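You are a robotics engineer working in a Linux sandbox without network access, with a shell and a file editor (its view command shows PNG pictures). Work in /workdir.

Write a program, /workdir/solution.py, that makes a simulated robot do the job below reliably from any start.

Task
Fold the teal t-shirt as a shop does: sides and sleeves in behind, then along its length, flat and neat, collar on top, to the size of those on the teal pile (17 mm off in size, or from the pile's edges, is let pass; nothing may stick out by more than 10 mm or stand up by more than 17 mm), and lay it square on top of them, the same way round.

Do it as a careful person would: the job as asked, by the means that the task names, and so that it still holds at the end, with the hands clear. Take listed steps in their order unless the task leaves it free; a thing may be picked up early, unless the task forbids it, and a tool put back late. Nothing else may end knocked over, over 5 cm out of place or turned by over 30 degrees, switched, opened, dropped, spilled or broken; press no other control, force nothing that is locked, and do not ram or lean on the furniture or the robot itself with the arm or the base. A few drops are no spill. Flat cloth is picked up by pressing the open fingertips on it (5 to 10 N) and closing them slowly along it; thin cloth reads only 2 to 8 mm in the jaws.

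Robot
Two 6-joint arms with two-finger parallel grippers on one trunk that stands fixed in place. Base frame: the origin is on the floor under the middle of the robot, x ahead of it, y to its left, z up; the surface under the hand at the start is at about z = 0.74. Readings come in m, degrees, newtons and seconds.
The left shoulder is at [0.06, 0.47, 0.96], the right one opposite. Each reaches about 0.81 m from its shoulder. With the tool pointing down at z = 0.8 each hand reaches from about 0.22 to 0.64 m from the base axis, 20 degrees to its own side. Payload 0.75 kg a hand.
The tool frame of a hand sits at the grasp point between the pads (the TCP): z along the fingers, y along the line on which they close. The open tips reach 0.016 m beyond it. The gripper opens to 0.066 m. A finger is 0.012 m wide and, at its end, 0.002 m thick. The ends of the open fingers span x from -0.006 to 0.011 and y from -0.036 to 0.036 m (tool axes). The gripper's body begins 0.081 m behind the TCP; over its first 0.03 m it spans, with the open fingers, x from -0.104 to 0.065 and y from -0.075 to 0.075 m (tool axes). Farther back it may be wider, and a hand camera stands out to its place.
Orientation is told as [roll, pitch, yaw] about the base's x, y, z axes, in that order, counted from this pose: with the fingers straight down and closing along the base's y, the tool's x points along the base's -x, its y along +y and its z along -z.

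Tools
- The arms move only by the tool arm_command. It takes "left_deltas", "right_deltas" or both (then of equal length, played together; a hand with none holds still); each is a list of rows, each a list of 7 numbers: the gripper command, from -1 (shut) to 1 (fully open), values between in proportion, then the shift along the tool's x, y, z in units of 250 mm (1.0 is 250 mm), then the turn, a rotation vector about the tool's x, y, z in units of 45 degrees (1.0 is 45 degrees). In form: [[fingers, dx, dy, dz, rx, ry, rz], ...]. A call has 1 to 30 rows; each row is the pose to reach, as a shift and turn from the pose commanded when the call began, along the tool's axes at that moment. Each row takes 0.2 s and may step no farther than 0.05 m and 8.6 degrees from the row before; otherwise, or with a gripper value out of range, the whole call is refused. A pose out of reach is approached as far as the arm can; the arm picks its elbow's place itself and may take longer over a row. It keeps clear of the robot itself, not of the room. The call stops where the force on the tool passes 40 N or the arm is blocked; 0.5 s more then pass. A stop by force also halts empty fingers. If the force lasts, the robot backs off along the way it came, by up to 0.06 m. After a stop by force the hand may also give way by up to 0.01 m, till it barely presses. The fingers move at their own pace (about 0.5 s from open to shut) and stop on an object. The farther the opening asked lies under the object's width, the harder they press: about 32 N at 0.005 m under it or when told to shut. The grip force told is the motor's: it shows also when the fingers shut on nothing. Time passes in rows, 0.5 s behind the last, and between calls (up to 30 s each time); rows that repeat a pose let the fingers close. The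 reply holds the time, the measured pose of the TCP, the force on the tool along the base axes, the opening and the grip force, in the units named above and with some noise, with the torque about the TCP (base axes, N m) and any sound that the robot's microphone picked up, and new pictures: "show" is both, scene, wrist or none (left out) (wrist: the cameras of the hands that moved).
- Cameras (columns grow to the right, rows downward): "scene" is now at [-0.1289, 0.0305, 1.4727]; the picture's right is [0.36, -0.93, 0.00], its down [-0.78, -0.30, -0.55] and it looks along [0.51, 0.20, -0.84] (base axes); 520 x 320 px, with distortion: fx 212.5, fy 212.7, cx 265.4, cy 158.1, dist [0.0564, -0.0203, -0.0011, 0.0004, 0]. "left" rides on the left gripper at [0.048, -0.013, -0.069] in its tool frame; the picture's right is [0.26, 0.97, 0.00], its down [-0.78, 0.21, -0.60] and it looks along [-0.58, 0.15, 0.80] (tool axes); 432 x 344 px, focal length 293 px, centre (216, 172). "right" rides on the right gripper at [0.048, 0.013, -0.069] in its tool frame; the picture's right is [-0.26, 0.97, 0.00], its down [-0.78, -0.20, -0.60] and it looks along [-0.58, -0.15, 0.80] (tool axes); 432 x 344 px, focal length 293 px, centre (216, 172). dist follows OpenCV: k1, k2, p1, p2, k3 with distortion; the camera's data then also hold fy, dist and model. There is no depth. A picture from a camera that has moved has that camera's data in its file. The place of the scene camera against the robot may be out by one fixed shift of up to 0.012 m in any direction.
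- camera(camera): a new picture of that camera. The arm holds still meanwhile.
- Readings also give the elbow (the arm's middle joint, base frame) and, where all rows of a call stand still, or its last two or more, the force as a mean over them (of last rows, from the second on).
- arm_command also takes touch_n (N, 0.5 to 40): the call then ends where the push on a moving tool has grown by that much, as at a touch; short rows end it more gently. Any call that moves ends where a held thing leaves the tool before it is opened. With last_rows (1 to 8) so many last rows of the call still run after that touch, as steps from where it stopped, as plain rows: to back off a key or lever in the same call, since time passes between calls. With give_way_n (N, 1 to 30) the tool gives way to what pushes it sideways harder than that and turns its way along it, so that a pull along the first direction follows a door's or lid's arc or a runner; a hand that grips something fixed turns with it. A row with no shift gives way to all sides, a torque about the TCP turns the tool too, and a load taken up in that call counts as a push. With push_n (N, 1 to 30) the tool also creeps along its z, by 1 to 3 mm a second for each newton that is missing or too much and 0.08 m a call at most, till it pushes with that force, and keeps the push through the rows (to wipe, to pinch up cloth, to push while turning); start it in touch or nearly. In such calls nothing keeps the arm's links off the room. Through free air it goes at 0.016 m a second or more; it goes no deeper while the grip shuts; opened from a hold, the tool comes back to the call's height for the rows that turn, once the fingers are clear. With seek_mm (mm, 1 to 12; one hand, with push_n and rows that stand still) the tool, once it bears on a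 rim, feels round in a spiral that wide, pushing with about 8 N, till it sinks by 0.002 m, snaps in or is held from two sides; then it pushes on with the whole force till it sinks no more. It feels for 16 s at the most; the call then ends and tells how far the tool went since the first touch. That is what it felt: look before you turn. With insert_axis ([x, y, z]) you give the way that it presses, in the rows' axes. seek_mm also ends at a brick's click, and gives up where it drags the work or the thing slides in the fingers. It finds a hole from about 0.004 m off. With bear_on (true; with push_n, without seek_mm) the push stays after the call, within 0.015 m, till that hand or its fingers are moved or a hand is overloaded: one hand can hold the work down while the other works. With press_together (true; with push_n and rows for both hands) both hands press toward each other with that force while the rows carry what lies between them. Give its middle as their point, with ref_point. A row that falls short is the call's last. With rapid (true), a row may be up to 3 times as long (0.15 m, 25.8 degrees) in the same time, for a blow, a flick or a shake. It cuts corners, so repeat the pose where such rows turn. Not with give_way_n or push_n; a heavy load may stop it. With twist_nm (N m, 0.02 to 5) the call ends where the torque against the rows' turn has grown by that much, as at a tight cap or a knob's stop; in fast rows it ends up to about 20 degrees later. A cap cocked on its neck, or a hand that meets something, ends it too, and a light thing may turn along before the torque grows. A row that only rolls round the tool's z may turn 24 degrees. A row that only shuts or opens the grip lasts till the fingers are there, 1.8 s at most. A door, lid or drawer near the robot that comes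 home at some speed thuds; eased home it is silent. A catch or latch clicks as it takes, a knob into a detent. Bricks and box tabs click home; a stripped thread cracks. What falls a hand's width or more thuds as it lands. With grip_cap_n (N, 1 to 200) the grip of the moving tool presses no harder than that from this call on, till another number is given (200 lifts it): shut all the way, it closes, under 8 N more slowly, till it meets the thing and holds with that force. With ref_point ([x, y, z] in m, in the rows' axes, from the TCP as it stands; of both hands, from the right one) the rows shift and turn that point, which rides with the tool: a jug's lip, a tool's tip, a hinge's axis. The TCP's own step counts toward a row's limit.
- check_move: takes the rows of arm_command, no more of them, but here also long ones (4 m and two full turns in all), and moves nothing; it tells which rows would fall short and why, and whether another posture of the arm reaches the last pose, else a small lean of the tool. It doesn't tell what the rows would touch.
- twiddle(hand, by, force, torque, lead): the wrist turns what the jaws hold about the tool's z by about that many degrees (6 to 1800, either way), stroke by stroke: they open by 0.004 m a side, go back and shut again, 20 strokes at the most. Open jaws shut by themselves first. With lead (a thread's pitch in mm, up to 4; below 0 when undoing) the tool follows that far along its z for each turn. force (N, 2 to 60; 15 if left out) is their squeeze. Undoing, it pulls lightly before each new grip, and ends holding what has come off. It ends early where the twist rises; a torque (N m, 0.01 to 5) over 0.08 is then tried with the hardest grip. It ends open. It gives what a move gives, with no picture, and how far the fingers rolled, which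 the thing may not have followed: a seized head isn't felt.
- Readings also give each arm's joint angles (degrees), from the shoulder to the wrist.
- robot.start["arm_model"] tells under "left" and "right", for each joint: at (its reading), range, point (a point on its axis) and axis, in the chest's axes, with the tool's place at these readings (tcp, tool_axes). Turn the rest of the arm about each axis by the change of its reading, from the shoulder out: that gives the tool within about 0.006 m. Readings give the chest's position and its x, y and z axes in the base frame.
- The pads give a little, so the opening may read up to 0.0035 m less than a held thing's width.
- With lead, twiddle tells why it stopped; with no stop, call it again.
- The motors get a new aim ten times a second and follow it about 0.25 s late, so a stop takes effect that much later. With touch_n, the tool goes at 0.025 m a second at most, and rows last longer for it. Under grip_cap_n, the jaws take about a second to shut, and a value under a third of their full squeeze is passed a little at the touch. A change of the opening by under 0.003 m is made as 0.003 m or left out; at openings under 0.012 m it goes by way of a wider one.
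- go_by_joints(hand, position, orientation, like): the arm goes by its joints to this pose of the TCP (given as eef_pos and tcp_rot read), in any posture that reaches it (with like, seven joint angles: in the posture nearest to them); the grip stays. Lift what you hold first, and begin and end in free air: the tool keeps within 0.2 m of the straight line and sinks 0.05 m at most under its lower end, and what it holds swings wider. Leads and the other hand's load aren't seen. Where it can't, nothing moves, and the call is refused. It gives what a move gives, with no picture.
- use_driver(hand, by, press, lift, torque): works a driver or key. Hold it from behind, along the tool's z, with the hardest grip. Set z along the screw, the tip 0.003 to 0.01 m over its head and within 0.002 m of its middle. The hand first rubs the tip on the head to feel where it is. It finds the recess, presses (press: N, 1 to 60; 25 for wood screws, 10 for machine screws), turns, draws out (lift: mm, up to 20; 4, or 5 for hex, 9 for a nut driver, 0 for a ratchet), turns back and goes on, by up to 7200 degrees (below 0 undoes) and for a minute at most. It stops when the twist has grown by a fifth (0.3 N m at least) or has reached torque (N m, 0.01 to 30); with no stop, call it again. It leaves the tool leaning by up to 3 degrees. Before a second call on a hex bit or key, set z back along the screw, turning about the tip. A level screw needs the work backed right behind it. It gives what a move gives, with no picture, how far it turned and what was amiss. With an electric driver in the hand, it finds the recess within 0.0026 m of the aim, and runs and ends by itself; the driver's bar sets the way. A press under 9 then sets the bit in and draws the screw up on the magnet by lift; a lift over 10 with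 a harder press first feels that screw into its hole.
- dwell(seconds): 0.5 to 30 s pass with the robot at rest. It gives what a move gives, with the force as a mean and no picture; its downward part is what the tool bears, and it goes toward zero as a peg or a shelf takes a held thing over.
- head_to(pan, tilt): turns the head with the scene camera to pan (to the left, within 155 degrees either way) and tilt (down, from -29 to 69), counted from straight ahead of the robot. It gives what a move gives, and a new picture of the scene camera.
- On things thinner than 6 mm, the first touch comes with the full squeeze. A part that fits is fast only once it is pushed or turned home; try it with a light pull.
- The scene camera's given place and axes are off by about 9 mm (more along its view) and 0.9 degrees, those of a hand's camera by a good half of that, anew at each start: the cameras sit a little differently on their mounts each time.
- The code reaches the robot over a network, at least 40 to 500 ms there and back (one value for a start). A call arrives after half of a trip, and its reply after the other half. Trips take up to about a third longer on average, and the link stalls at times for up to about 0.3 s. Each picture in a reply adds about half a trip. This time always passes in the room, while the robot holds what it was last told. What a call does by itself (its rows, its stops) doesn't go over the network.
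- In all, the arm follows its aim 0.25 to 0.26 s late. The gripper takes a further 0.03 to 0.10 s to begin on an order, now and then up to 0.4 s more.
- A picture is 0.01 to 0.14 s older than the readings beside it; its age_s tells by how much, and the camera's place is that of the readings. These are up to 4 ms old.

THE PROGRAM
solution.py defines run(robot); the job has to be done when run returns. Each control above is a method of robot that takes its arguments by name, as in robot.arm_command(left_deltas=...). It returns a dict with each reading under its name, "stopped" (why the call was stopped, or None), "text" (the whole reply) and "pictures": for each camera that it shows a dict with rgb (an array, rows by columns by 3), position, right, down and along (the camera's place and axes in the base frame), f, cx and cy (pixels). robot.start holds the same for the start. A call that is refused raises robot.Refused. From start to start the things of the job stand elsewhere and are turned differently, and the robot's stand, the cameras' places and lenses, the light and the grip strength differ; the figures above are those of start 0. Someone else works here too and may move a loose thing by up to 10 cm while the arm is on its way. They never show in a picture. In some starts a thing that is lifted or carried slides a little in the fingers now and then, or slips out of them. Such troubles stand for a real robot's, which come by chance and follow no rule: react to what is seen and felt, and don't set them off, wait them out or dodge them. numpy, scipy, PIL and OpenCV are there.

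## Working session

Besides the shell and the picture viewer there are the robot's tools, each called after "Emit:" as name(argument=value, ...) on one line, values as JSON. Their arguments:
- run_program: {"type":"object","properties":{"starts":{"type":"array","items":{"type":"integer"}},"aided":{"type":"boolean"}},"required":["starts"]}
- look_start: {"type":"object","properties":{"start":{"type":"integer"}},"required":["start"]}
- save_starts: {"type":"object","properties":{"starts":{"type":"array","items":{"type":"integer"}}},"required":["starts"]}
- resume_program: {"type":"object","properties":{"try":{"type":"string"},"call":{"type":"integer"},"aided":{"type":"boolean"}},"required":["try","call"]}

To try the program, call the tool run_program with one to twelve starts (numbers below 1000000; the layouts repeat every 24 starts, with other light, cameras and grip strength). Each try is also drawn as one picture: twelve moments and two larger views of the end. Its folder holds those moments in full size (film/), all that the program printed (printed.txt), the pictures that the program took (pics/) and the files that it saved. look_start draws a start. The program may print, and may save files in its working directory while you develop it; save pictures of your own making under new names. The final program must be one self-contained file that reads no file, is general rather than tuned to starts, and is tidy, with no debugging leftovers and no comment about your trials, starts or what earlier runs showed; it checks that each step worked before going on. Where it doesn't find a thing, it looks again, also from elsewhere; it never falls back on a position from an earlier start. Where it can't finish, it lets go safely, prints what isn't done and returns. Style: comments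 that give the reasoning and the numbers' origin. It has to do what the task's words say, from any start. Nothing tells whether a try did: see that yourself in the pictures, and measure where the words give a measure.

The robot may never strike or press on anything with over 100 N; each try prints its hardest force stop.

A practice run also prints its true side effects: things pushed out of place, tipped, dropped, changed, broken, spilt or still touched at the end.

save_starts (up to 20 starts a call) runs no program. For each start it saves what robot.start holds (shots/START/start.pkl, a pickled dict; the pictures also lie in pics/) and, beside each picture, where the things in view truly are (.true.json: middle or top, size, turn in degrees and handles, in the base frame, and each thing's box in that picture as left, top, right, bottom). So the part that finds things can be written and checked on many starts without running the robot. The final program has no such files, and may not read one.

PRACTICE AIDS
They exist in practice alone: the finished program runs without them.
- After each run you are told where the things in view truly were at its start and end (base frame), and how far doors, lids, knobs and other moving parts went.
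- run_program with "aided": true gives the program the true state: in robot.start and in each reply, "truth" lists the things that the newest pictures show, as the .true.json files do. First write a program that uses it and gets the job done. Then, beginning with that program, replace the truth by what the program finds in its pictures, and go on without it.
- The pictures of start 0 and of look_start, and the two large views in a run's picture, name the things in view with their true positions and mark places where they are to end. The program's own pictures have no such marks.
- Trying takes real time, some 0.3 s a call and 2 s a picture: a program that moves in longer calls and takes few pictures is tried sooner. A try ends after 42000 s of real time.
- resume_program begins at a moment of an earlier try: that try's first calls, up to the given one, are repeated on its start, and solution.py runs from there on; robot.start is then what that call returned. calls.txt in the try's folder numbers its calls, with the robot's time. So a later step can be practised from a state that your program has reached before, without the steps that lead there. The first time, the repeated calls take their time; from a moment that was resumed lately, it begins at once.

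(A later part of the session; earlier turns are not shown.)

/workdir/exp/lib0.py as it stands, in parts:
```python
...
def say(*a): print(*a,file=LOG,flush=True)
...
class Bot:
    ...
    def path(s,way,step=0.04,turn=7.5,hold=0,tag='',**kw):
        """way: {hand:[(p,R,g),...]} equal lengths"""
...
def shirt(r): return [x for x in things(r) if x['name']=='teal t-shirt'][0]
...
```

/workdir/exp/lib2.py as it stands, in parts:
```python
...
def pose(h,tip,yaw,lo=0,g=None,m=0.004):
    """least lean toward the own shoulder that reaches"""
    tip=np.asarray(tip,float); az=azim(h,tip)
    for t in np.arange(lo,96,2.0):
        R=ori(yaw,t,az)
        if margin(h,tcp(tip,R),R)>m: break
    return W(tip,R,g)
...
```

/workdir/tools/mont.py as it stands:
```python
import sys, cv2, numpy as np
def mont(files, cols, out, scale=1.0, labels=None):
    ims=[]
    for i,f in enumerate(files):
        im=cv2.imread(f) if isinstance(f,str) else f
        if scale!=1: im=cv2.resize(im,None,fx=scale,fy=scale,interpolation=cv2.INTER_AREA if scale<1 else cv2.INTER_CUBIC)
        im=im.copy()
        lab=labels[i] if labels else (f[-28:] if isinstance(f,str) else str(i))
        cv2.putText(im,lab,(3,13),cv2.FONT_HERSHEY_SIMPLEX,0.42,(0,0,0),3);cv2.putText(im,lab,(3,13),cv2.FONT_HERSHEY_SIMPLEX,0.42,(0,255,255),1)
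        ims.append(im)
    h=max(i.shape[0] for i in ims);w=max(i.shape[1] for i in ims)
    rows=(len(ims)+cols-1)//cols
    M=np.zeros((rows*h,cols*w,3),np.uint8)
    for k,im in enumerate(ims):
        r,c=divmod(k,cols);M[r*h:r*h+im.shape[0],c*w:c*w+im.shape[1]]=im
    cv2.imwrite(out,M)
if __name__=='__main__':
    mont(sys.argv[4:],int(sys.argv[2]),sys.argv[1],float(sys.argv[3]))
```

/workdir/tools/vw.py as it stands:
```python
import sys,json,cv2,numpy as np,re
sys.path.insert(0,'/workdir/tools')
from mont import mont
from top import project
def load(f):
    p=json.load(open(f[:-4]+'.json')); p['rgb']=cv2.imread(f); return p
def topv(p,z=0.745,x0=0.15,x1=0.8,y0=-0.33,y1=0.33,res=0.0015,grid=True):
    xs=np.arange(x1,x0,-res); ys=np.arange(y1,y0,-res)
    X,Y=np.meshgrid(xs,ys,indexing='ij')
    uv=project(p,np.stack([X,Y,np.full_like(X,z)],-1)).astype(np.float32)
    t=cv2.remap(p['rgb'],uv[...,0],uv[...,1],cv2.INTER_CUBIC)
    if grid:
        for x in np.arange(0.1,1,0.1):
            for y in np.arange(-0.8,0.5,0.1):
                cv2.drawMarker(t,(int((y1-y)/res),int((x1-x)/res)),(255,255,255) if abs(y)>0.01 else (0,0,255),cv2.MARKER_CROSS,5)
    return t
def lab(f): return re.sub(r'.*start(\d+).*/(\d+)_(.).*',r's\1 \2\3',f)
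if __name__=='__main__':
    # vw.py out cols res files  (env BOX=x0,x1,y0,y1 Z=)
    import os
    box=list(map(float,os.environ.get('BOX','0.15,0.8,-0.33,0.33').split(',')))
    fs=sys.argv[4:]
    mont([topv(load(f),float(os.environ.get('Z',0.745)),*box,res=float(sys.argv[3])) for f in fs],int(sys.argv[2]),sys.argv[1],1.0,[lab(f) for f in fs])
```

View /workdir/v/a.png

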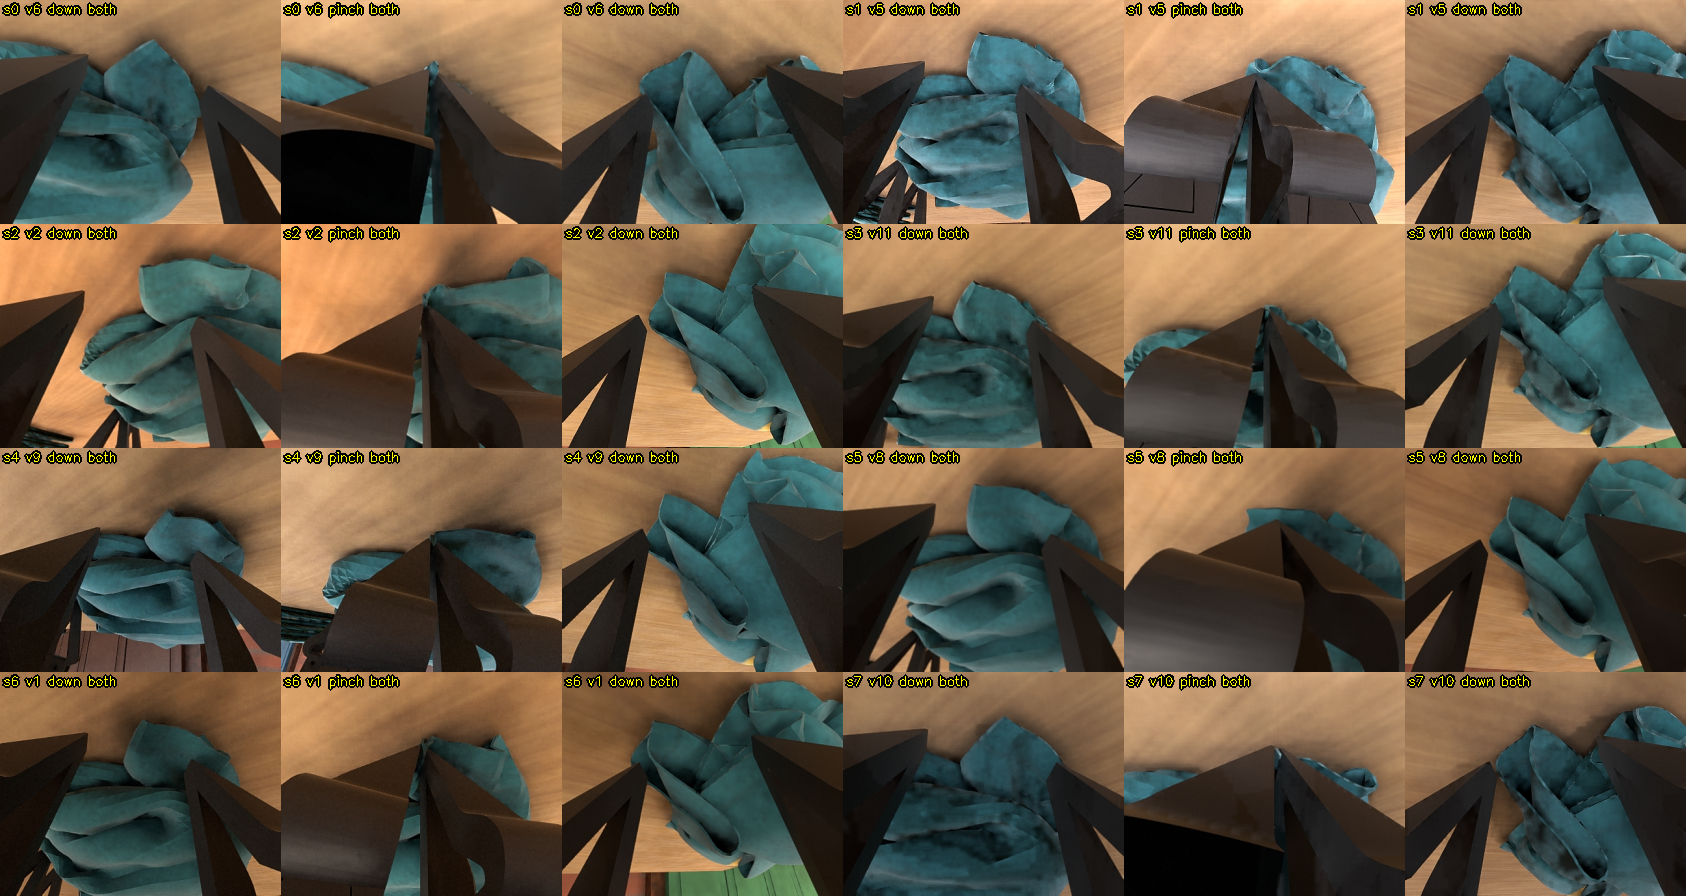

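```bash
cd /workdir && cat > exp/t3.py <<'EOF'
def job(b,robot):
    h='right'
    def tell(t): say('TELL',t,shirt(b.last)['top_z'],shirt(b.last)['corners'])
    tell('0')
    b.path({h:[pose(h,[0.30,-0.12,0.80],30,35,1)]},step=0.048,turn=8.4,tag='side',show='wrist')
    for x,y in ((0.43,-0.06),(0.435,0.10),(0.43,0.02),(0.5,0.02),(0.5,-0.06),(0.5,0.1)):
        b.path({h:[pose(h,[x,y,0.82],45,0,1),pose(h,[x,y,0.765],45,0,1)]},step=0.048,turn=8.4,tag='dn')
        b.path({h:[(None,None,None)]*6},push_n=8,tag='press')
        b.path({h:[pose(h,[x,y,0.83],45,0,1)]},step=0.048,turn=8.4,tag='up',show='scene',hold=1); tell((x,y))
    b.path({h:[pose(h,[0.30,-0.12,0.83],30,35,1),pose(h,[0.30,-0.12,0.80],30,35,1)]},step=0.048,turn=8.4,tag='side',show='wrist'); tell('end')
EOF
cat exp/lib0.py exp/lib1.py exp/lib2.py exp/t3.py > solution.py
```

```text
(no output)
```

Emit:
resume_program(try="runs/011_start2", call=34, aided=true)

```text
start 2: the program ran to its end; ended at 135 s after 20 calls; force stops 0; side effects: none; picture: runs/020_start2/film.png
truly, at the start (base frame, m): teal t-shirt middle [0.386, -0.03, 0.768], its own corners (two of the hem, then the upper outer ends) [[0.321, -0.022, 0.742], [0.363, -0.104, 0.742], [0.397, -0.125, 0.741], [0.329, 0.045, 0.741]], the middle of its top edge [0.487, -0.034, 0.742], 20% lying open; folded teal t-shirt middle [0.357, -0.592, 0.792], turned -117.0 degrees; folded teal t-shirt middle [0.356, -0.596, 0.771], turned -116.0 degrees; folded teal t-shirt middle [0.363, -0.593, 0.75], turned -119.0 degrees
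truly, at the end (base frame, m): teal t-shirt middle [0.503, 0.021, 0.752], its own corners (two of the hem, then the upper outer ends) [[0.629, 0.058, 0.756], [0.622, -0.037, 0.755], [0.473, 0.041, 0.757], [0.47, 0.024, 0.745]], the middle of its top edge [0.601, 0.009, 0.746], 30% lying open
```

```bash
cd /workdir && grep TELL runs/020_start2/log.txt; python tools/pics.py v/a.png 2 1.3 020 'r:side'; python -c "
import cv2;cv2.imwrite('v/a.png',cv2.imread('v/a.png')[::-1,::-1])"
```

```text
TELL 0 0.785 [[0.414, -0.071, 0.756], [0.625, -0.083, 0.743], [0.631, 0.109, 0.745], [0.424, 0.117, 0.757]]
TELL (0.43, -0.06) 0.785 [[0.413, -0.07, 0.754], [0.625, -0.083, 0.743], [0.631, 0.109, 0.745], [0.424, 0.117, 0.757]]
TELL (0.435, 0.1) 0.785 [[0.411, -0.066, 0.754], [0.624, -0.083, 0.743], [0.634, 0.108, 0.745], [0.425, 0.118, 0.757]]
TELL (0.43, 0.02) 0.785 [[0.411, -0.07, 0.755], [0.625, -0.083, 0.743], [0.632, 0.108, 0.746], [0.421, 0.116, 0.757]]
TELL (0.5, 0.02) 0.784 [[0.412, -0.068, 0.755], [0.624, -0.083, 0.743], [0.635, 0.108, 0.746], [0.421, 0.118, 0.756]]
TELL (0.5, -0.06) 0.784 [[0.408, -0.066, 0.762], [0.625, -0.083, 0.743], [0.635, 0.108, 0.746], [0.421, 0.119, 0.756]]
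TELL (0.5, 0.1) 0.782 [[0.409, -0.064, 0.762], [0.625, -0.082, 0.743], [0.635, 0.11, 0.746], [0.423, 0.12, 0.756]]
TELL end 0.782 [[0.409, -0.064, 0.762], [0.625, -0.082, 0.743], [0.635, 0.11, 0.746], [0.423, 0.12, 0.756]]
```

View /workdir/v/a.png

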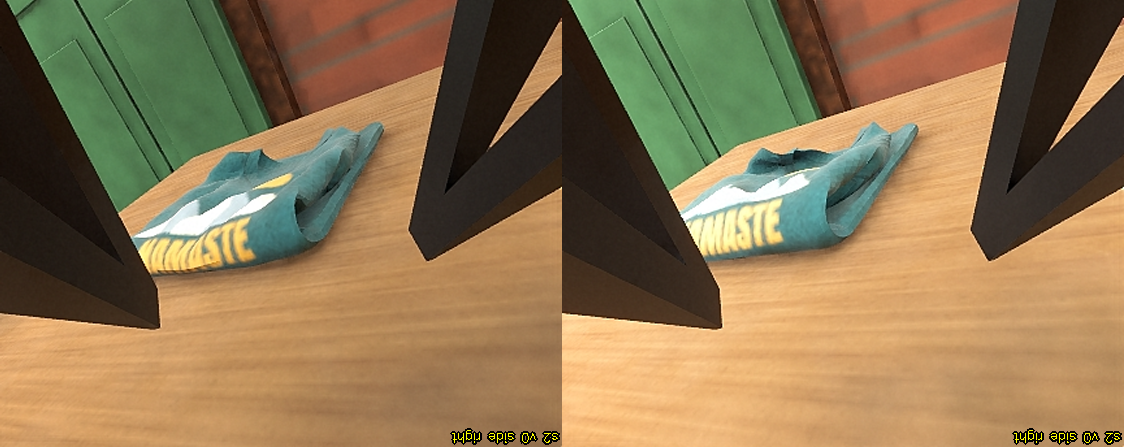

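```bash
cd /workdir && python - <<'EOF'
import pickle,glob,numpy as np
for d in sorted(glob.glob('runs/011_start*')):
    L=pickle.load(open(d+'/log.pkl','rb'))
    print(d[5:],' | '.join(' '.join(f"{h[0]}{1000*r[h+'_finger_gap']:.1f}" for h in ('left','right') if h in t or 'both' in t) for t,r,c in L if t.startswith('pinch')))
EOF
cat tools/miss.py; python tools/miss.py 011
```

```text
011_start0 l3.1 r2.3 | l4.7 r2.9 | l3.1 r2.1 | l0.0 r7.3 | l1.6
011_start1 l0.0 r1.8
011_start10 l1.7 r1.5 | l3.1 r2.2 | l2.0 r2.4 | l1.5 r3.2
011_start11 l2.2 r1.7 | l3.2 r2.2 | l2.2 r6.5 | l32.3 r32.0
011_start2 l1.5 r1.8 | l3.0 r2.5 | l3.2 r2.9 | l0.0 r1.6 | l3.6
011_start3 l2.4 r1.6 | l3.0 r3.0 | l3.0 r2.4 | l0.0 r3.8 | l6.5
011_start4 l2.2 r1.6 | l3.2 r3.1 | l2.3 r3.1 | l0.0 r0.0 | l6.8 r0.0 | r7.4
011_start5 l0.0 r1.7
011_start6 l2.4 r1.8 | l2.8 r2.8 | l3.5 r2.4 | l32.2 r31.8
011_start7 l2.4 r1.6 | l3.6 r2.4 | l2.0 r6.4 | l0.0 r1.8 | l2.4
011_start8 l3.3 r1.8 | l2.7 r2.4 | l7.5 r3.0 | l8.4 r0.0 | r39.9
011_start9 l2.5 r3.4 | l4.5 r2.8 | l3.4 r2.2 | l0.0 r0.0 | l2.2 r3.4
import sys,pickle,glob,cv2,numpy as np
sys.path.insert(0,'/workdir/tools')
from mont import mont
ims=[];labs=[]
for d in sorted(glob.glob(f'/workdir/runs/{sys.argv[1]}_start*'),key=lambda d:int(d.split('start')[-1])):
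    try: L=pickle.load(open(d+'/log.pkl','rb'))
    except: continue
    n=0
    for i,(t,r,c) in enumerate(L):
        if t.startswith('pinch'):
            n+=1
            for h in ('left','right'):
                if (h in t or 'both' in t) and r[h+'_finger_gap']<0.001 and h in r['pictures'] and h in L[i-1][1]['pictures']:
                    a=L[i-1][1]['pictures'][h]['rgb'][20:230,60:380,::-1]; b=r['pictures'][h]['rgb'][20:230,140:300,::-1]
                    ims.append(np.hstack([a,b])); labs.append(f"s{d.split('start')[-1]} p{n} {h} z{r[h+'_eef_pos'][2]} Fz{r[h+'_contact_force'][2]} dt{r['time_s']-L[i-1][1]['time_s']:.1f} tilt{r[h+'_tcp_rot'][1]}")
mont(ims[:16],4,'v/m.png',1.0,labs)
```

View /workdir/v/m.png

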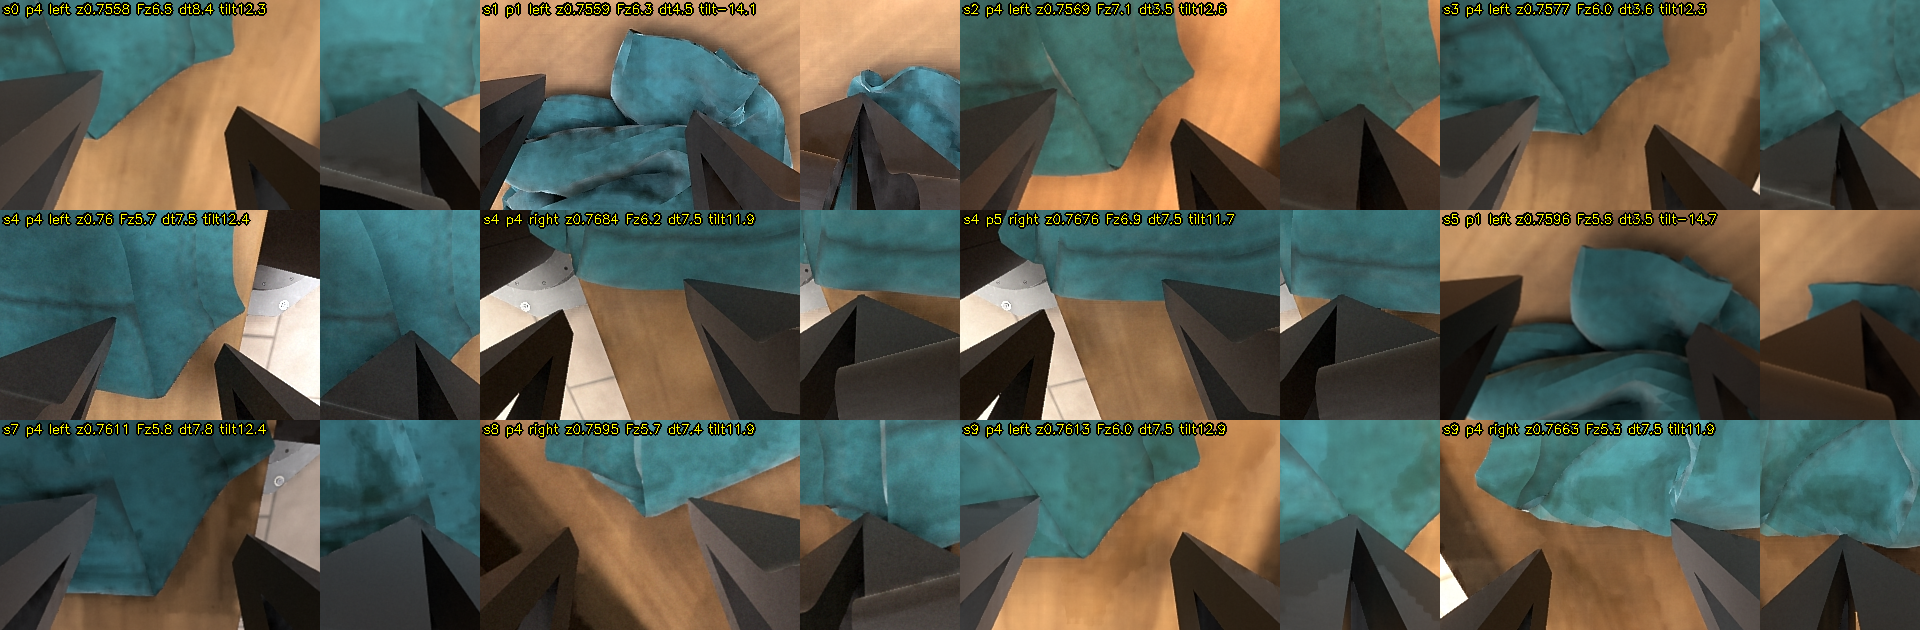

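```bash
cd /workdir && ls && ls exp tools runs && cat exp/lib0.py exp/lib1.py exp/lib2.py
```

```text
exp
pics
runs
shots
solution.py
start0
tools
v
exp:
e1.py
e2.py
e3.py
e4.py
e5.py
e6.py
e7.py
e8.py
e9.py
lib0.py
lib1.py
lib2.py
t1.py
t2.py
t3.py

runs:
002_start1
003_start0
004_start0
004_start1
004_start2
004_start3
004_start5
004_start6
005_start0
005_start1
005_start2
005_start3
005_start5
005_start6
005_start7
005_start8
006_start0
006_start1
006_start2
006_start9
007_start0
007_start1
007_start10
007_start11
007_start2
007_start3
007_start4
007_start5
007_start6
007_start7
007_start8
007_start9
008_start0
008_start1
008_start10
008_start11
008_start2
008_start3
008_start4
008_start5
008_start6
008_start7
008_start8
008_start9
009_start0
009_start1
009_start10
009_start11
009_start2
009_start3
009_start4
009_start5
009_start6
009_start7
009_start8
009_start9
010_start0
010_start1
010_start10
010_start11
010_start2
010_start3
010_start4
010_start5
010_start6
010_start7
010_start8
010_start9
011_start0
011_start1
011_start10
011_start11
011_start2
011_start3
011_start4
011_start5
011_start6
011_start7
011_start8
011_start9
012_start2
013_start2
014_start2
015_start2
016_start2
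017_start2
018_start2
019_start2
020_start2

tools:
crop.py
miss.py
mont.py
pics.py
top.py
vw.py
import time, math, pickle
import numpy as np, cv2
from scipy.spatial.transform import Rotation as Rot, Slerp
R0=np.diag([-1.,1.,-1.])
SH={'left':np.array([0.06,0.47,0.96]),'right':np.array([0.06,-0.47,0.96])}
SG={'left':1,'right':-1}
LOG=open('log.txt','w')
def say(*a): print(*a,file=LOG,flush=True)
def rot_of(rpy): return Rot.from_euler('xyz',rpy,degrees=True).as_matrix()@R0
def rpy_of(R): return Rot.from_matrix(R@R0).as_euler('xyz',degrees=True)
def ori(yaw=0,tilt=0,toward=None):
    a=math.radians(yaw if toward is None else toward)
    return Rot.from_rotvec(np.array([math.sin(a),-math.cos(a),0])*math.radians(tilt)).as_matrix()@rot_of([0,0,yaw])
def azim(h,p): return math.degrees(math.atan2(p[1]-SH[h][1],p[0]-SH[h][0]))
def margin(h,p,R):
    w=np.asarray(p)-0.2*R[:,2]-SH[h]; r=math.hypot(w[0],w[1]); d=math.hypot(r,w[2])
    m=0.6-d
    if m>-0.005:
        q2=math.degrees(math.atan2(r,w[2])-math.acos(min(1,(0.3058**2+d*d-0.09)/(2*0.3058*d))))-11.3
        m=min(m,(67-q2)*0.001)
    return m
def reach_ori(h,p,yaw=None,lo=0,hi=42):
    yaw=azim(h,p) if yaw is None else yaw
    for t in np.arange(lo,hi,2.0):
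        if margin(h,p,ori(yaw,t))>0: break
    return ori(yaw,t)
class Bot:
    def __init__(s,robot):
        s.r=robot; s.last=robot.start; s.g={h:(1.0 if robot.start[h+'_finger_gap']>0.02 else -1.0) for h in SH}; s.n=0; s.t0=time.time(); s.log=[('start',{k:v for k,v in robot.start.items() if k!='text'},None)]
        s.cmd={h:(s.pos(h),s.rot(h)) for h in SH}
    def pos(s,h): return np.array(s.last[h+'_eef_pos'])
    def rot(s,h): return rot_of(s.last[h+'_tcp_rot'])
    def sync(s,h): s.cmd[h]=(s.pos(h),s.rot(h))
    def note(s,r,tag=''):
        if 'left_eef_pos' in r: s.last=r
        s.n+=1
        s.log.append((tag,{k:v for k,v in r.items()},dict(s.cmd)))
        say(f"[{s.n}] {tag} t={r.get('time_s')} real={time.time()-s.t0:.0f} stop={r.get('stopped')}",[l for l in r['text'].split('\n') if 'reach' in l or 'sound' in l])
        for h in SH:
            if h+'_eef_pos' in r and (h in tag or 'both' in tag): say('    ',h,r[h+'_eef_pos'],r[h+'_tcp_rot'],'err',np.round(1000*(s.pos(h)-s.cmd[h][0])),'F',r[h+'_contact_force'],'gap',r[h+'_finger_gap'],r[h+'_finger_force'])
        try:
            t=shirt(r); say('     shirt',t['own_corners'],t['neck'],t['lies_open'],t['top_z'])
        except Exception: pass
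        return r
    def path(s,way,step=0.04,turn=7.5,hold=0,tag='',**kw):
        """way: {hand:[(p,R,g),...]} equal lengths"""
        hs=list(way); cur={h:(*s.cmd[h],s.g[h]) for h in hs}; base=dict(cur); rows={h:[] for h in hs}
        for k in range(len(way[hs[0]])):
            tg={}
            for h in hs:
                w=list(way[h][k])+[None,None]
                tg[h]=(cur[h][0] if w[0] is None else np.array(w[0],float),cur[h][1] if w[1] is None else w[1],cur[h][2] if w[2] is None else w[2])
            n=max(1,max(math.ceil(max(np.linalg.norm(tg[h][0]-cur[h][0])/step,np.degrees(Rot.from_matrix(cur[h][1].T@tg[h][1]).magnitude())/turn)) for h in hs))
            for h in hs:
                rv=Rot.from_matrix(cur[h][1].T@tg[h][1]).as_rotvec()
                for i in range(1,n+1):
                    u=i/n
                    rows[h].append((cur[h][0]+(tg[h][0]-cur[h][0])*u,cur[h][1]@Rot.from_rotvec(rv*u).as_matrix(),cur[h][2]+(tg[h][2]-cur[h][2])*u))
            cur=tg
        for h in hs:
            rows[h]+=[rows[h][-1]]*hold
            m=min(margin(h,p,R) for p,R,g in rows[h])
            if m<-0.002: say('   !! margin',h,round(m,3))
        N=len(rows[hs[0]])
        for a in range(0,N,30):
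            args={}
            for h in hs:
                p0,Rb,_=base[h]
                args[h+'_deltas']=[[float(g)]+list(map(float,Rb.T@(p-p0)/0.25))+list(map(float,np.degrees(Rot.from_matrix(Rb.T@R).as_rotvec())/45)) for p,R,g in rows[h][a:a+30]]
                base[h]=rows[h][a:a+30][-1]; s.g[h]=base[h][2]; s.cmd[h]=base[h][:2]
            k2=dict(kw)
            if a+30<N: k2.pop('show',None)
            r=s.note(s.r.arm_command(**args,**k2),tag+' '+(hs[0] if len(hs)==1 else 'both'))
            if r['stopped'] or 'out of reach' in r['text'] or 'push_n' in kw:
                for h in hs: s.sync(h)
                break
        return r
    def go(s,h,p=None,R=None,g=None,**kw): return s.path({h:[(p,R,g)]},**kw)
    def cam(s,c): return s.note(s.r.camera(camera=c),'cam_'+c[0])
    def head(s,pan,tilt): return s.note(s.r.head_to(pan=pan,tilt=tilt),'head')
    def save(s): pickle.dump(s.log,open('log.pkl','wb'))
def things(r):
    t=r.get('truth'); return t['things'] if isinstance(t,dict) else t
def shirt(r): return [x for x in things(r) if x['name']=='teal t-shirt'][0]
def which(robot):
    c=shirt(robot.start)['centre']
    import glob,json
    for i in range(20):
        t=json.load(open(f'/workdir/shots/{i}/pics/000_scene.true.json'))['things'][0]['centre']
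        if abs(t[0]-c[0])+abs(t[1]-c[1])<0.002: return i
def variant():
    import os
    for k in range(100):
        try:
            os.close(os.open(f'/tmp/variant_{BATCH}_{k}',os.O_CREAT|os.O_EXCL)); return k
        except FileExistsError: pass
HANDS=('left','right')
def G(w): return w/0.033-1
def both(x,w,z,t=30,yaw=50,g=None,y0=0): return {h:([x,y0+SG[h]*w,z],ori(-SG[h]*yaw,t),g) for h in HANDS}
def seq(*ws): return {h:[w[h] for w in ws] for h in ws[0]}
def pinch(b,P,width=0.04,slow=True,yaw=None,push=5,lo=10,above=0.07,z0=0.766,via=None):
    R={}; T={}
    for h in P:
        p=np.r_[P[h][:2],0.757]
        R[h]=reach_ori(h,p-[0,0,0.008],yaw=None if yaw is None else yaw[h],lo=lo,hi=46)
        # tip on the target
        T[h]=np.r_[P[h][:2]-R[h][:2,2]*(0.016+(z0-0.757)/-R[h][2,2]),z0]
    way={h:([via[h]] if via else [])+[(T[h]+[0,0,above],R[h],G(width)),(T[h],R[h],G(width))] for h in P}
    b.path(way,step=0.048,turn=8.4,show='wrist',tag='down')
    n=4 if slow else 1
    gs=np.linspace(G(width),-1,n+1)[1:]
    b.path({h:[(None,None,None)]*4+[(T[h]+[0.0006*((i+1)%2),0,0],None,g) for i,g in enumerate(list(gs)+[-1,-1])] for h in P},push_n=push,show='wrist',tag='pinch')
    return R
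def park(b,hs=HANDS,show='scene',pre=0):
    b.path({h:[(b.cmd[h][0]+[0,0,0.002],None,G(0.035)),(b.cmd[h][0]+[0,0,0.004],None,None),(b.cmd[h][0]-0.04*b.cmd[h][1][:,2]+[0,0,0.03],None,None),([0.33,0.36*SG[h],0.93],ori(-SG[h]*35,10),None)] for h in hs},step=0.048,turn=8.4,show=show,tag='park')
def stage1(b,robot,x_end,slow=True,shake=1):
    sh=shirt(robot.start); c=np.array(sh['centre']); oc=np.array(sh['corners'])
    P={'left':oc[0],'right':oc[1]}
    for h in P:
        d=(c-P[h])[:2]; P[h]=P[h][:2]+d/np.linalg.norm(d)*0.018
    pinch(b,P,0.055,slow,lo=14,above=0.09,z0=0.772)
    b.path(seq({h:(b.pos(h)+[0,0.01*SG[h],0.09],None) for h in P},both(0.45,0.19,1.17,50),both(0.45,0.225,1.17,50)),step=0.048,turn=8.4,show='scene',tag='lift')
    w=0.215
    if shake==1:
        b.path(seq(*[both(0.45,w-0.02*(z<1.17),z,50) for z in (1.25,1.11,1.25,1.11,1.17)],both(0.45,0.225,1.17,50)),step=0.149,turn=25,rapid=True,show='scene',tag='shake')
    if shake==2:
        b.path(seq(*[both(x,w,1.17,50) for x in (0.38,0.52,0.52,0.38,0.38,0.52,0.45)],both(0.45,0.225,1.17,50)),step=0.149,turn=25,rapid=True,show='scene',tag='shake')
    w=0.222
    b.path(seq(both(0.68,w,1.08,55,35),both(x_end+0.08,w,0.81,20),both(x_end,w,0.772,15)),step=0.048,turn=8.4,tag='lay')
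    park(b)
def project(p,P):
    d=P-np.array(p['position']); x=d@np.array(p['right']); y=d@np.array(p['down']); z=d@np.array(p['along'])
    x=x/z;y=y/z
    if 'dist' in p:
        k1,k2,p1,p2,k3=p['dist']; r2=x*x+y*y; f=1+k1*r2+k2*r2*r2+k3*r2**3
        x,y=x*f+2*p1*x*y+p2*(r2+2*x*x), y*f+p1*(r2+2*y*y)+2*p2*x*y
    return np.stack([x*p['f']+p['cx'], y*p.get('fy',p['f'])+p['cy']],-1)
def outline(p,near,z=0.744):
    res=0.002; xs=np.arange(0.2,0.85,res); ys=np.arange(-0.8,0.45,res)
    X,Y=np.meshgrid(xs,ys,indexing='ij')
    uv=project(p,np.stack([X,Y,np.full_like(X,z)],-1)).astype(np.float32)
    t=cv2.remap(p['rgb'].astype(np.float32),uv[...,0],uv[...,1],cv2.INTER_LINEAR)
    s=(np.minimum(t[...,1],t[...,2])-t[...,0])/(t.sum(-1)+10)
    core=cv2.morphologyEx((s>0.08).astype(np.uint8),cv2.MORPH_OPEN,np.ones((3,3)))
    m=(cv2.dilate(core,np.ones((7,7)))>0)&(s>-0.04)
    cs,_=cv2.findContours(m.astype(np.uint8),cv2.RETR_EXTERNAL,cv2.CHAIN_APPROX_NONE)
    cs=[np.c_[xs[c[:,0,1]],ys[c[:,0,0]]] for c in cs if cv2.contourArea(c)>1000]
    return min(cs,key=lambda c:np.linalg.norm(c.mean(0)-near))
def lean(R,n,deg):
    """wrist leans toward n"""
    return Rot.from_rotvec(np.array([-n[1],n[0],0])*math.radians(deg)).as_matrix()@R
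def edge_ori(h,p,yaw,n,roll=7,lo=0,z=0.749):
    for t in np.arange(lo,62,2.0):
        R=lean(ori(yaw,t),n,roll)
        if margin(h,np.r_[p[:2],z]+[0,0,0.014]-0.0*R[:,2],R)>0: break
    return R
def tcp(tip,R): return np.asarray(tip)-0.016*R[:,2]
def epinch(b,P,R,width=0.04,push=5,above=0.06,z=0.742,tries=3):
    hs=list(P); gaps={}
    for it in range(tries):
        T={h:tcp(np.r_[P[h][:2],z+0.002],R[h])-R[h][:,2]*0.008 for h in hs}
        b.path({h:[(T[h]+[0,0,above if it==0 else 0.012],R[h],G(width)),(T[h],R[h],G(width))] for h in hs},step=0.048,turn=8.4,show='wrist',tag='down')
        b.path({h:[(None,None,None)]*4+[(T[h]+[0.0006*((i+1)%2),0,0],None,g) for i,g in enumerate([G(width/2),-1,-1,-1])] for h in hs},push_n=push+2*it,show='wrist',tag='pinch')
        hs=[h for h in hs if b.last[h+'_finger_gap']<0.001]
        if not hs: return True
    return False
def tip_of(b,h): return b.pos(h)+0.016*b.rot(h)[:,2]
def arc(p0,p1,R0_,R1,height,n=6):
    sl=Slerp([0,1],Rot.from_matrix([R0_,R1])); out=[]
    for i in range(1,n+1):
        a=math.pi*i/n; u=(1-math.cos(a))/2
        R=sl(u).as_matrix(); p=p0+(p1-p0)*u+[0,0,height*math.sin(a)]
        out.append((tcp(p,R),R,None))
    return out
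def leave(b,h,p,R,up=0.05):
    return [(p+[0,0,0.001],R,G(0.012)),(p+[0,0,0.002],R,G(0.025)),(p+[0,0,0.003],R,None),(p-0.02*R[:,2]+[0,0,up],R,None)]
PARK={h:([0.33,0.36*SG[h],0.93],ori(-SG[h]*35,10),None) for h in HANDS}
Z=np.array([0,0,1.])
def run(robot):
    b=Bot(robot)
    try: job(b,robot)
    finally: b.save()
def W(tip,R,g=None): return (tcp(tip,R),R,g)
def find_pile(b):
    for pan in (-35,-15,-55):
        ts=[t for t in things(b.last) if t['name'].startswith('folded')]
        if ts and max(t['centre'][2] for t in ts)>0.785: break
        b.path({'right':[([0.3,-0.05,1.0],None)]},step=0.048)
        b.head(pan,50)
    else: ts=[t for t in things(b.last) if t['name'].startswith('folded')]
    if not ts: return {'centre':[0.45,-0.5,0.79],'yaw':-90}
    return max(ts,key=lambda t:t['centre'][2])
def frame(b):
    sh=shirt(b.last); oc=np.array(sh['own_corners'])[:,:2]
    u=oc[0]-oc[1]; w=np.linalg.norm(u); u/=w
    return oc,u,np.array([u[1],-u[0]]),w,np.array(sh['neck'])[:2]
def gpinch(b,P,R,width=0.04,push=5,above=0.05,z=0.742,tries=2,N=None):
    """pinch with the tracking error taken out at a hover"""
    hs=list(P)
    for it in range(tries):
        T={h:tcp(np.r_[P[h][:2],z+0.002],R[h])-R[h][:,2]*0.008 for h in hs}
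        b.path({h:[(T[h]+[0,0,above if it==0 else 0.03],R[h],G(width)),(T[h]+[0,0,0.022],R[h],G(width))] for h in hs},step=0.048,turn=8.4,show='wrist',tag='hover')
        for h in hs: T[h][:2]-=0.8*(b.pos(h)-b.cmd[h][0])[:2]
        b.path({h:[(T[h],R[h],G(width))] for h in hs},show='wrist',tag='down')
        b.path({h:[(None,None,None)]*3+[(T[h]+[0.0006*((i+1)%2),0,0],None,g) for i,g in enumerate([-1,-1,-1])] for h in hs},push_n=push+2*it,show='wrist',tag='pinch')
        hs=[h for h in hs if b.last[h+'_finger_gap']<0.001]
        if not hs: return True
        if N:
            for h in hs: P[h]=P[h]-0.008*N[h]
    return False
def glide(p0,p1,R0_,R1,height,up=50,down=35):
    d=np.linalg.norm((p1-p0)[:2]); u0=min(0.45,height/math.tan(math.radians(up))/d); u1=max(u0+0.01,1-height/math.tan(math.radians(down))/d)
    sl=Slerp([0,1],Rot.from_matrix([R0_,R1]))
    return [W(p0+(p1-p0)*u+Z*hh,sl(u).as_matrix()) for u,hh in ((u0,height),(u1,height),(1,0))]
def let_go(p,R,s=np.zeros(3),g=0.025):
    return [(p+0.001*Z,R,G(g/2)),(p+s*0.5+0.002*Z,R,G(g)),(p+s+0.004*Z,R,None),(p+s-0.01*R[:,2]+0.06*Z,R,None)]
def aim(h,eye,at):
    """tool pose that puts the wrist camera at eye, with at a bit above the picture's middle"""
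    eye=np.array(eye,float); d=np.array(at,float)-eye; yaw=math.degrees(math.atan2(d[1],d[0])); dep=math.degrees(math.atan2(-d[2],math.hypot(d[0],d[1])))
    R=ori(yaw,90-dep-24)
    return (eye-R@np.array([0.048,0,-0.069]),R,1)
PILES={0:(0.45,-0.392,-94),1:(0.501,-0.489,-91),2:(0.357,-0.592,-117),3:(0.443,-0.523,-74),4:(0.541,-0.53,-78),6:(0.473,-0.405,-57),7:(0.427,-0.647,-112),8:(0.325,-0.515,-70),10:(0.401,-0.423,-119),11:(0.354,-0.384,-82),14:(0.475,-0.495,-120)}
def P3(p,z): return np.r_[p[0],p[1],z]
def pose(h,tip,yaw,lo=0,g=None,m=0.004):
    """least lean toward the own shoulder that reaches"""
    tip=np.asarray(tip,float); az=azim(h,tip)
    for t in np.arange(lo,96,2.0):
        R=ori(yaw,t,az)
        if margin(h,tcp(tip,R),R)>m: break
    return W(tip,R,g)
def level(h,p,yaw,z=0.742,lo=0):
    """lean about the closing axis only (both tips level)"""
    s=1 if math.cos(math.radians(azim(h,p)-yaw))>=0 else -1
    for t in np.arange(lo,50,2.0):
        R=ori(yaw,s*t)
        if margin(h,tcp(P3(p,z-0.006),R),R)>0.001: break
    return R
def stage1b(b,robot,x_end,y0):
    sh=shirt(robot.start); c=np.array(sh['centre']); oc=np.array(sh['corners'])
    P={'left':oc[0],'right':oc[1]}
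    for h in P:
        d=(c-P[h])[:2]; P[h]=P[h][:2]+d/np.linalg.norm(d)*0.018
    pinch(b,P,0.055,False,lo=14,above=0.09,z0=0.772)
    if min(b.last[h+'_finger_gap'] for h in P)<0.0008: return False
    b.path(seq({h:(b.pos(h)+[0,0.01*SG[h],0.09],None) for h in P},both(0.45,0.19,1.17,50),both(0.45,0.225,1.17,50)),step=0.048,turn=8.4,tag='lift')
    w=0.215
    b.path(seq(*[both(0.45,w-0.02*(z<1.17),z,50) for z in (1.25,1.11,1.25,1.11,1.17)],both(0.45,0.225,1.17,50)),step=0.149,turn=25,rapid=True,tag='shake')
    w=0.222
    b.path(seq(both(0.62,w,1.08,58,35,y0=y0),both(x_end+0.08,w,0.81,20,y0=y0),both(x_end,w,0.772,15,y0=y0)),step=0.048,turn=8.4,tag='lay')
    park(b)
    return True
def oc_of(b): return np.array(shirt(b.last)['own_corners'])[:,:2]
def unit(v): return v/np.linalg.norm(v)
def spinch(b,P,R,N,width=0.04,push=5,above=0.05,z=0.742,tries=3,via=None):
    hs=list(P)
    for it in range(tries):
        T={h:tcp(P3(P[h],z+0.002),R[h])-R[h][:,2]*0.008 for h in hs}
        b.path({h:([via[h]] if via and it==0 else [])+[(T[h]+[0,0,above if it==0 else 0.03],R[h],G(width)),(T[h]+[0,0,0.022],R[h],G(width))] for h in hs},step=0.048,turn=8.4,show='wrist',tag='hover')
        for h in hs: T[h][:2]-=0.8*(b.pos(h)-b.cmd[h][0])[:2]
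        b.path({h:[(T[h],R[h],G(width))] for h in hs},show='wrist',tag='down')
        b.path({h:[(None,None,None)]*3+[(T[h]+[0.0006*((i+1)%2),0,0],None,g) for i,g in enumerate([G(width*0.6),G(width*0.2),-1,-1,-1])] for h in hs},push_n=push+2*it,show='both',tag='pinch')
        hs=[h for h in hs if b.last[h+'_finger_gap']<0.0008]
        if not hs: return True
        for h in hs: P[h]=P[h]-0.007*N[h]
    return False
def fit(src,dst):
    """rigid frame (O,a,u) from two points given as (along, lateral); u = a turned left"""
    s=np.array(src,float); d=np.array(dst,float)
    an=math.atan2(*(d[1]-d[0])[::-1])-math.atan2(*(s[1]-s[0])[::-1])
    a=np.array([math.cos(an),math.sin(an)]); u=np.array([-a[1],a[0]])
    return d.mean(0)-a*s.mean(0)[0]-u*s.mean(0)[1],a,u
def look(b,h,eye,at,tag):
    b.path({h:[aim(h,eye,at)]},show='wrist',step=0.048,turn=8.4,tag=tag)
```

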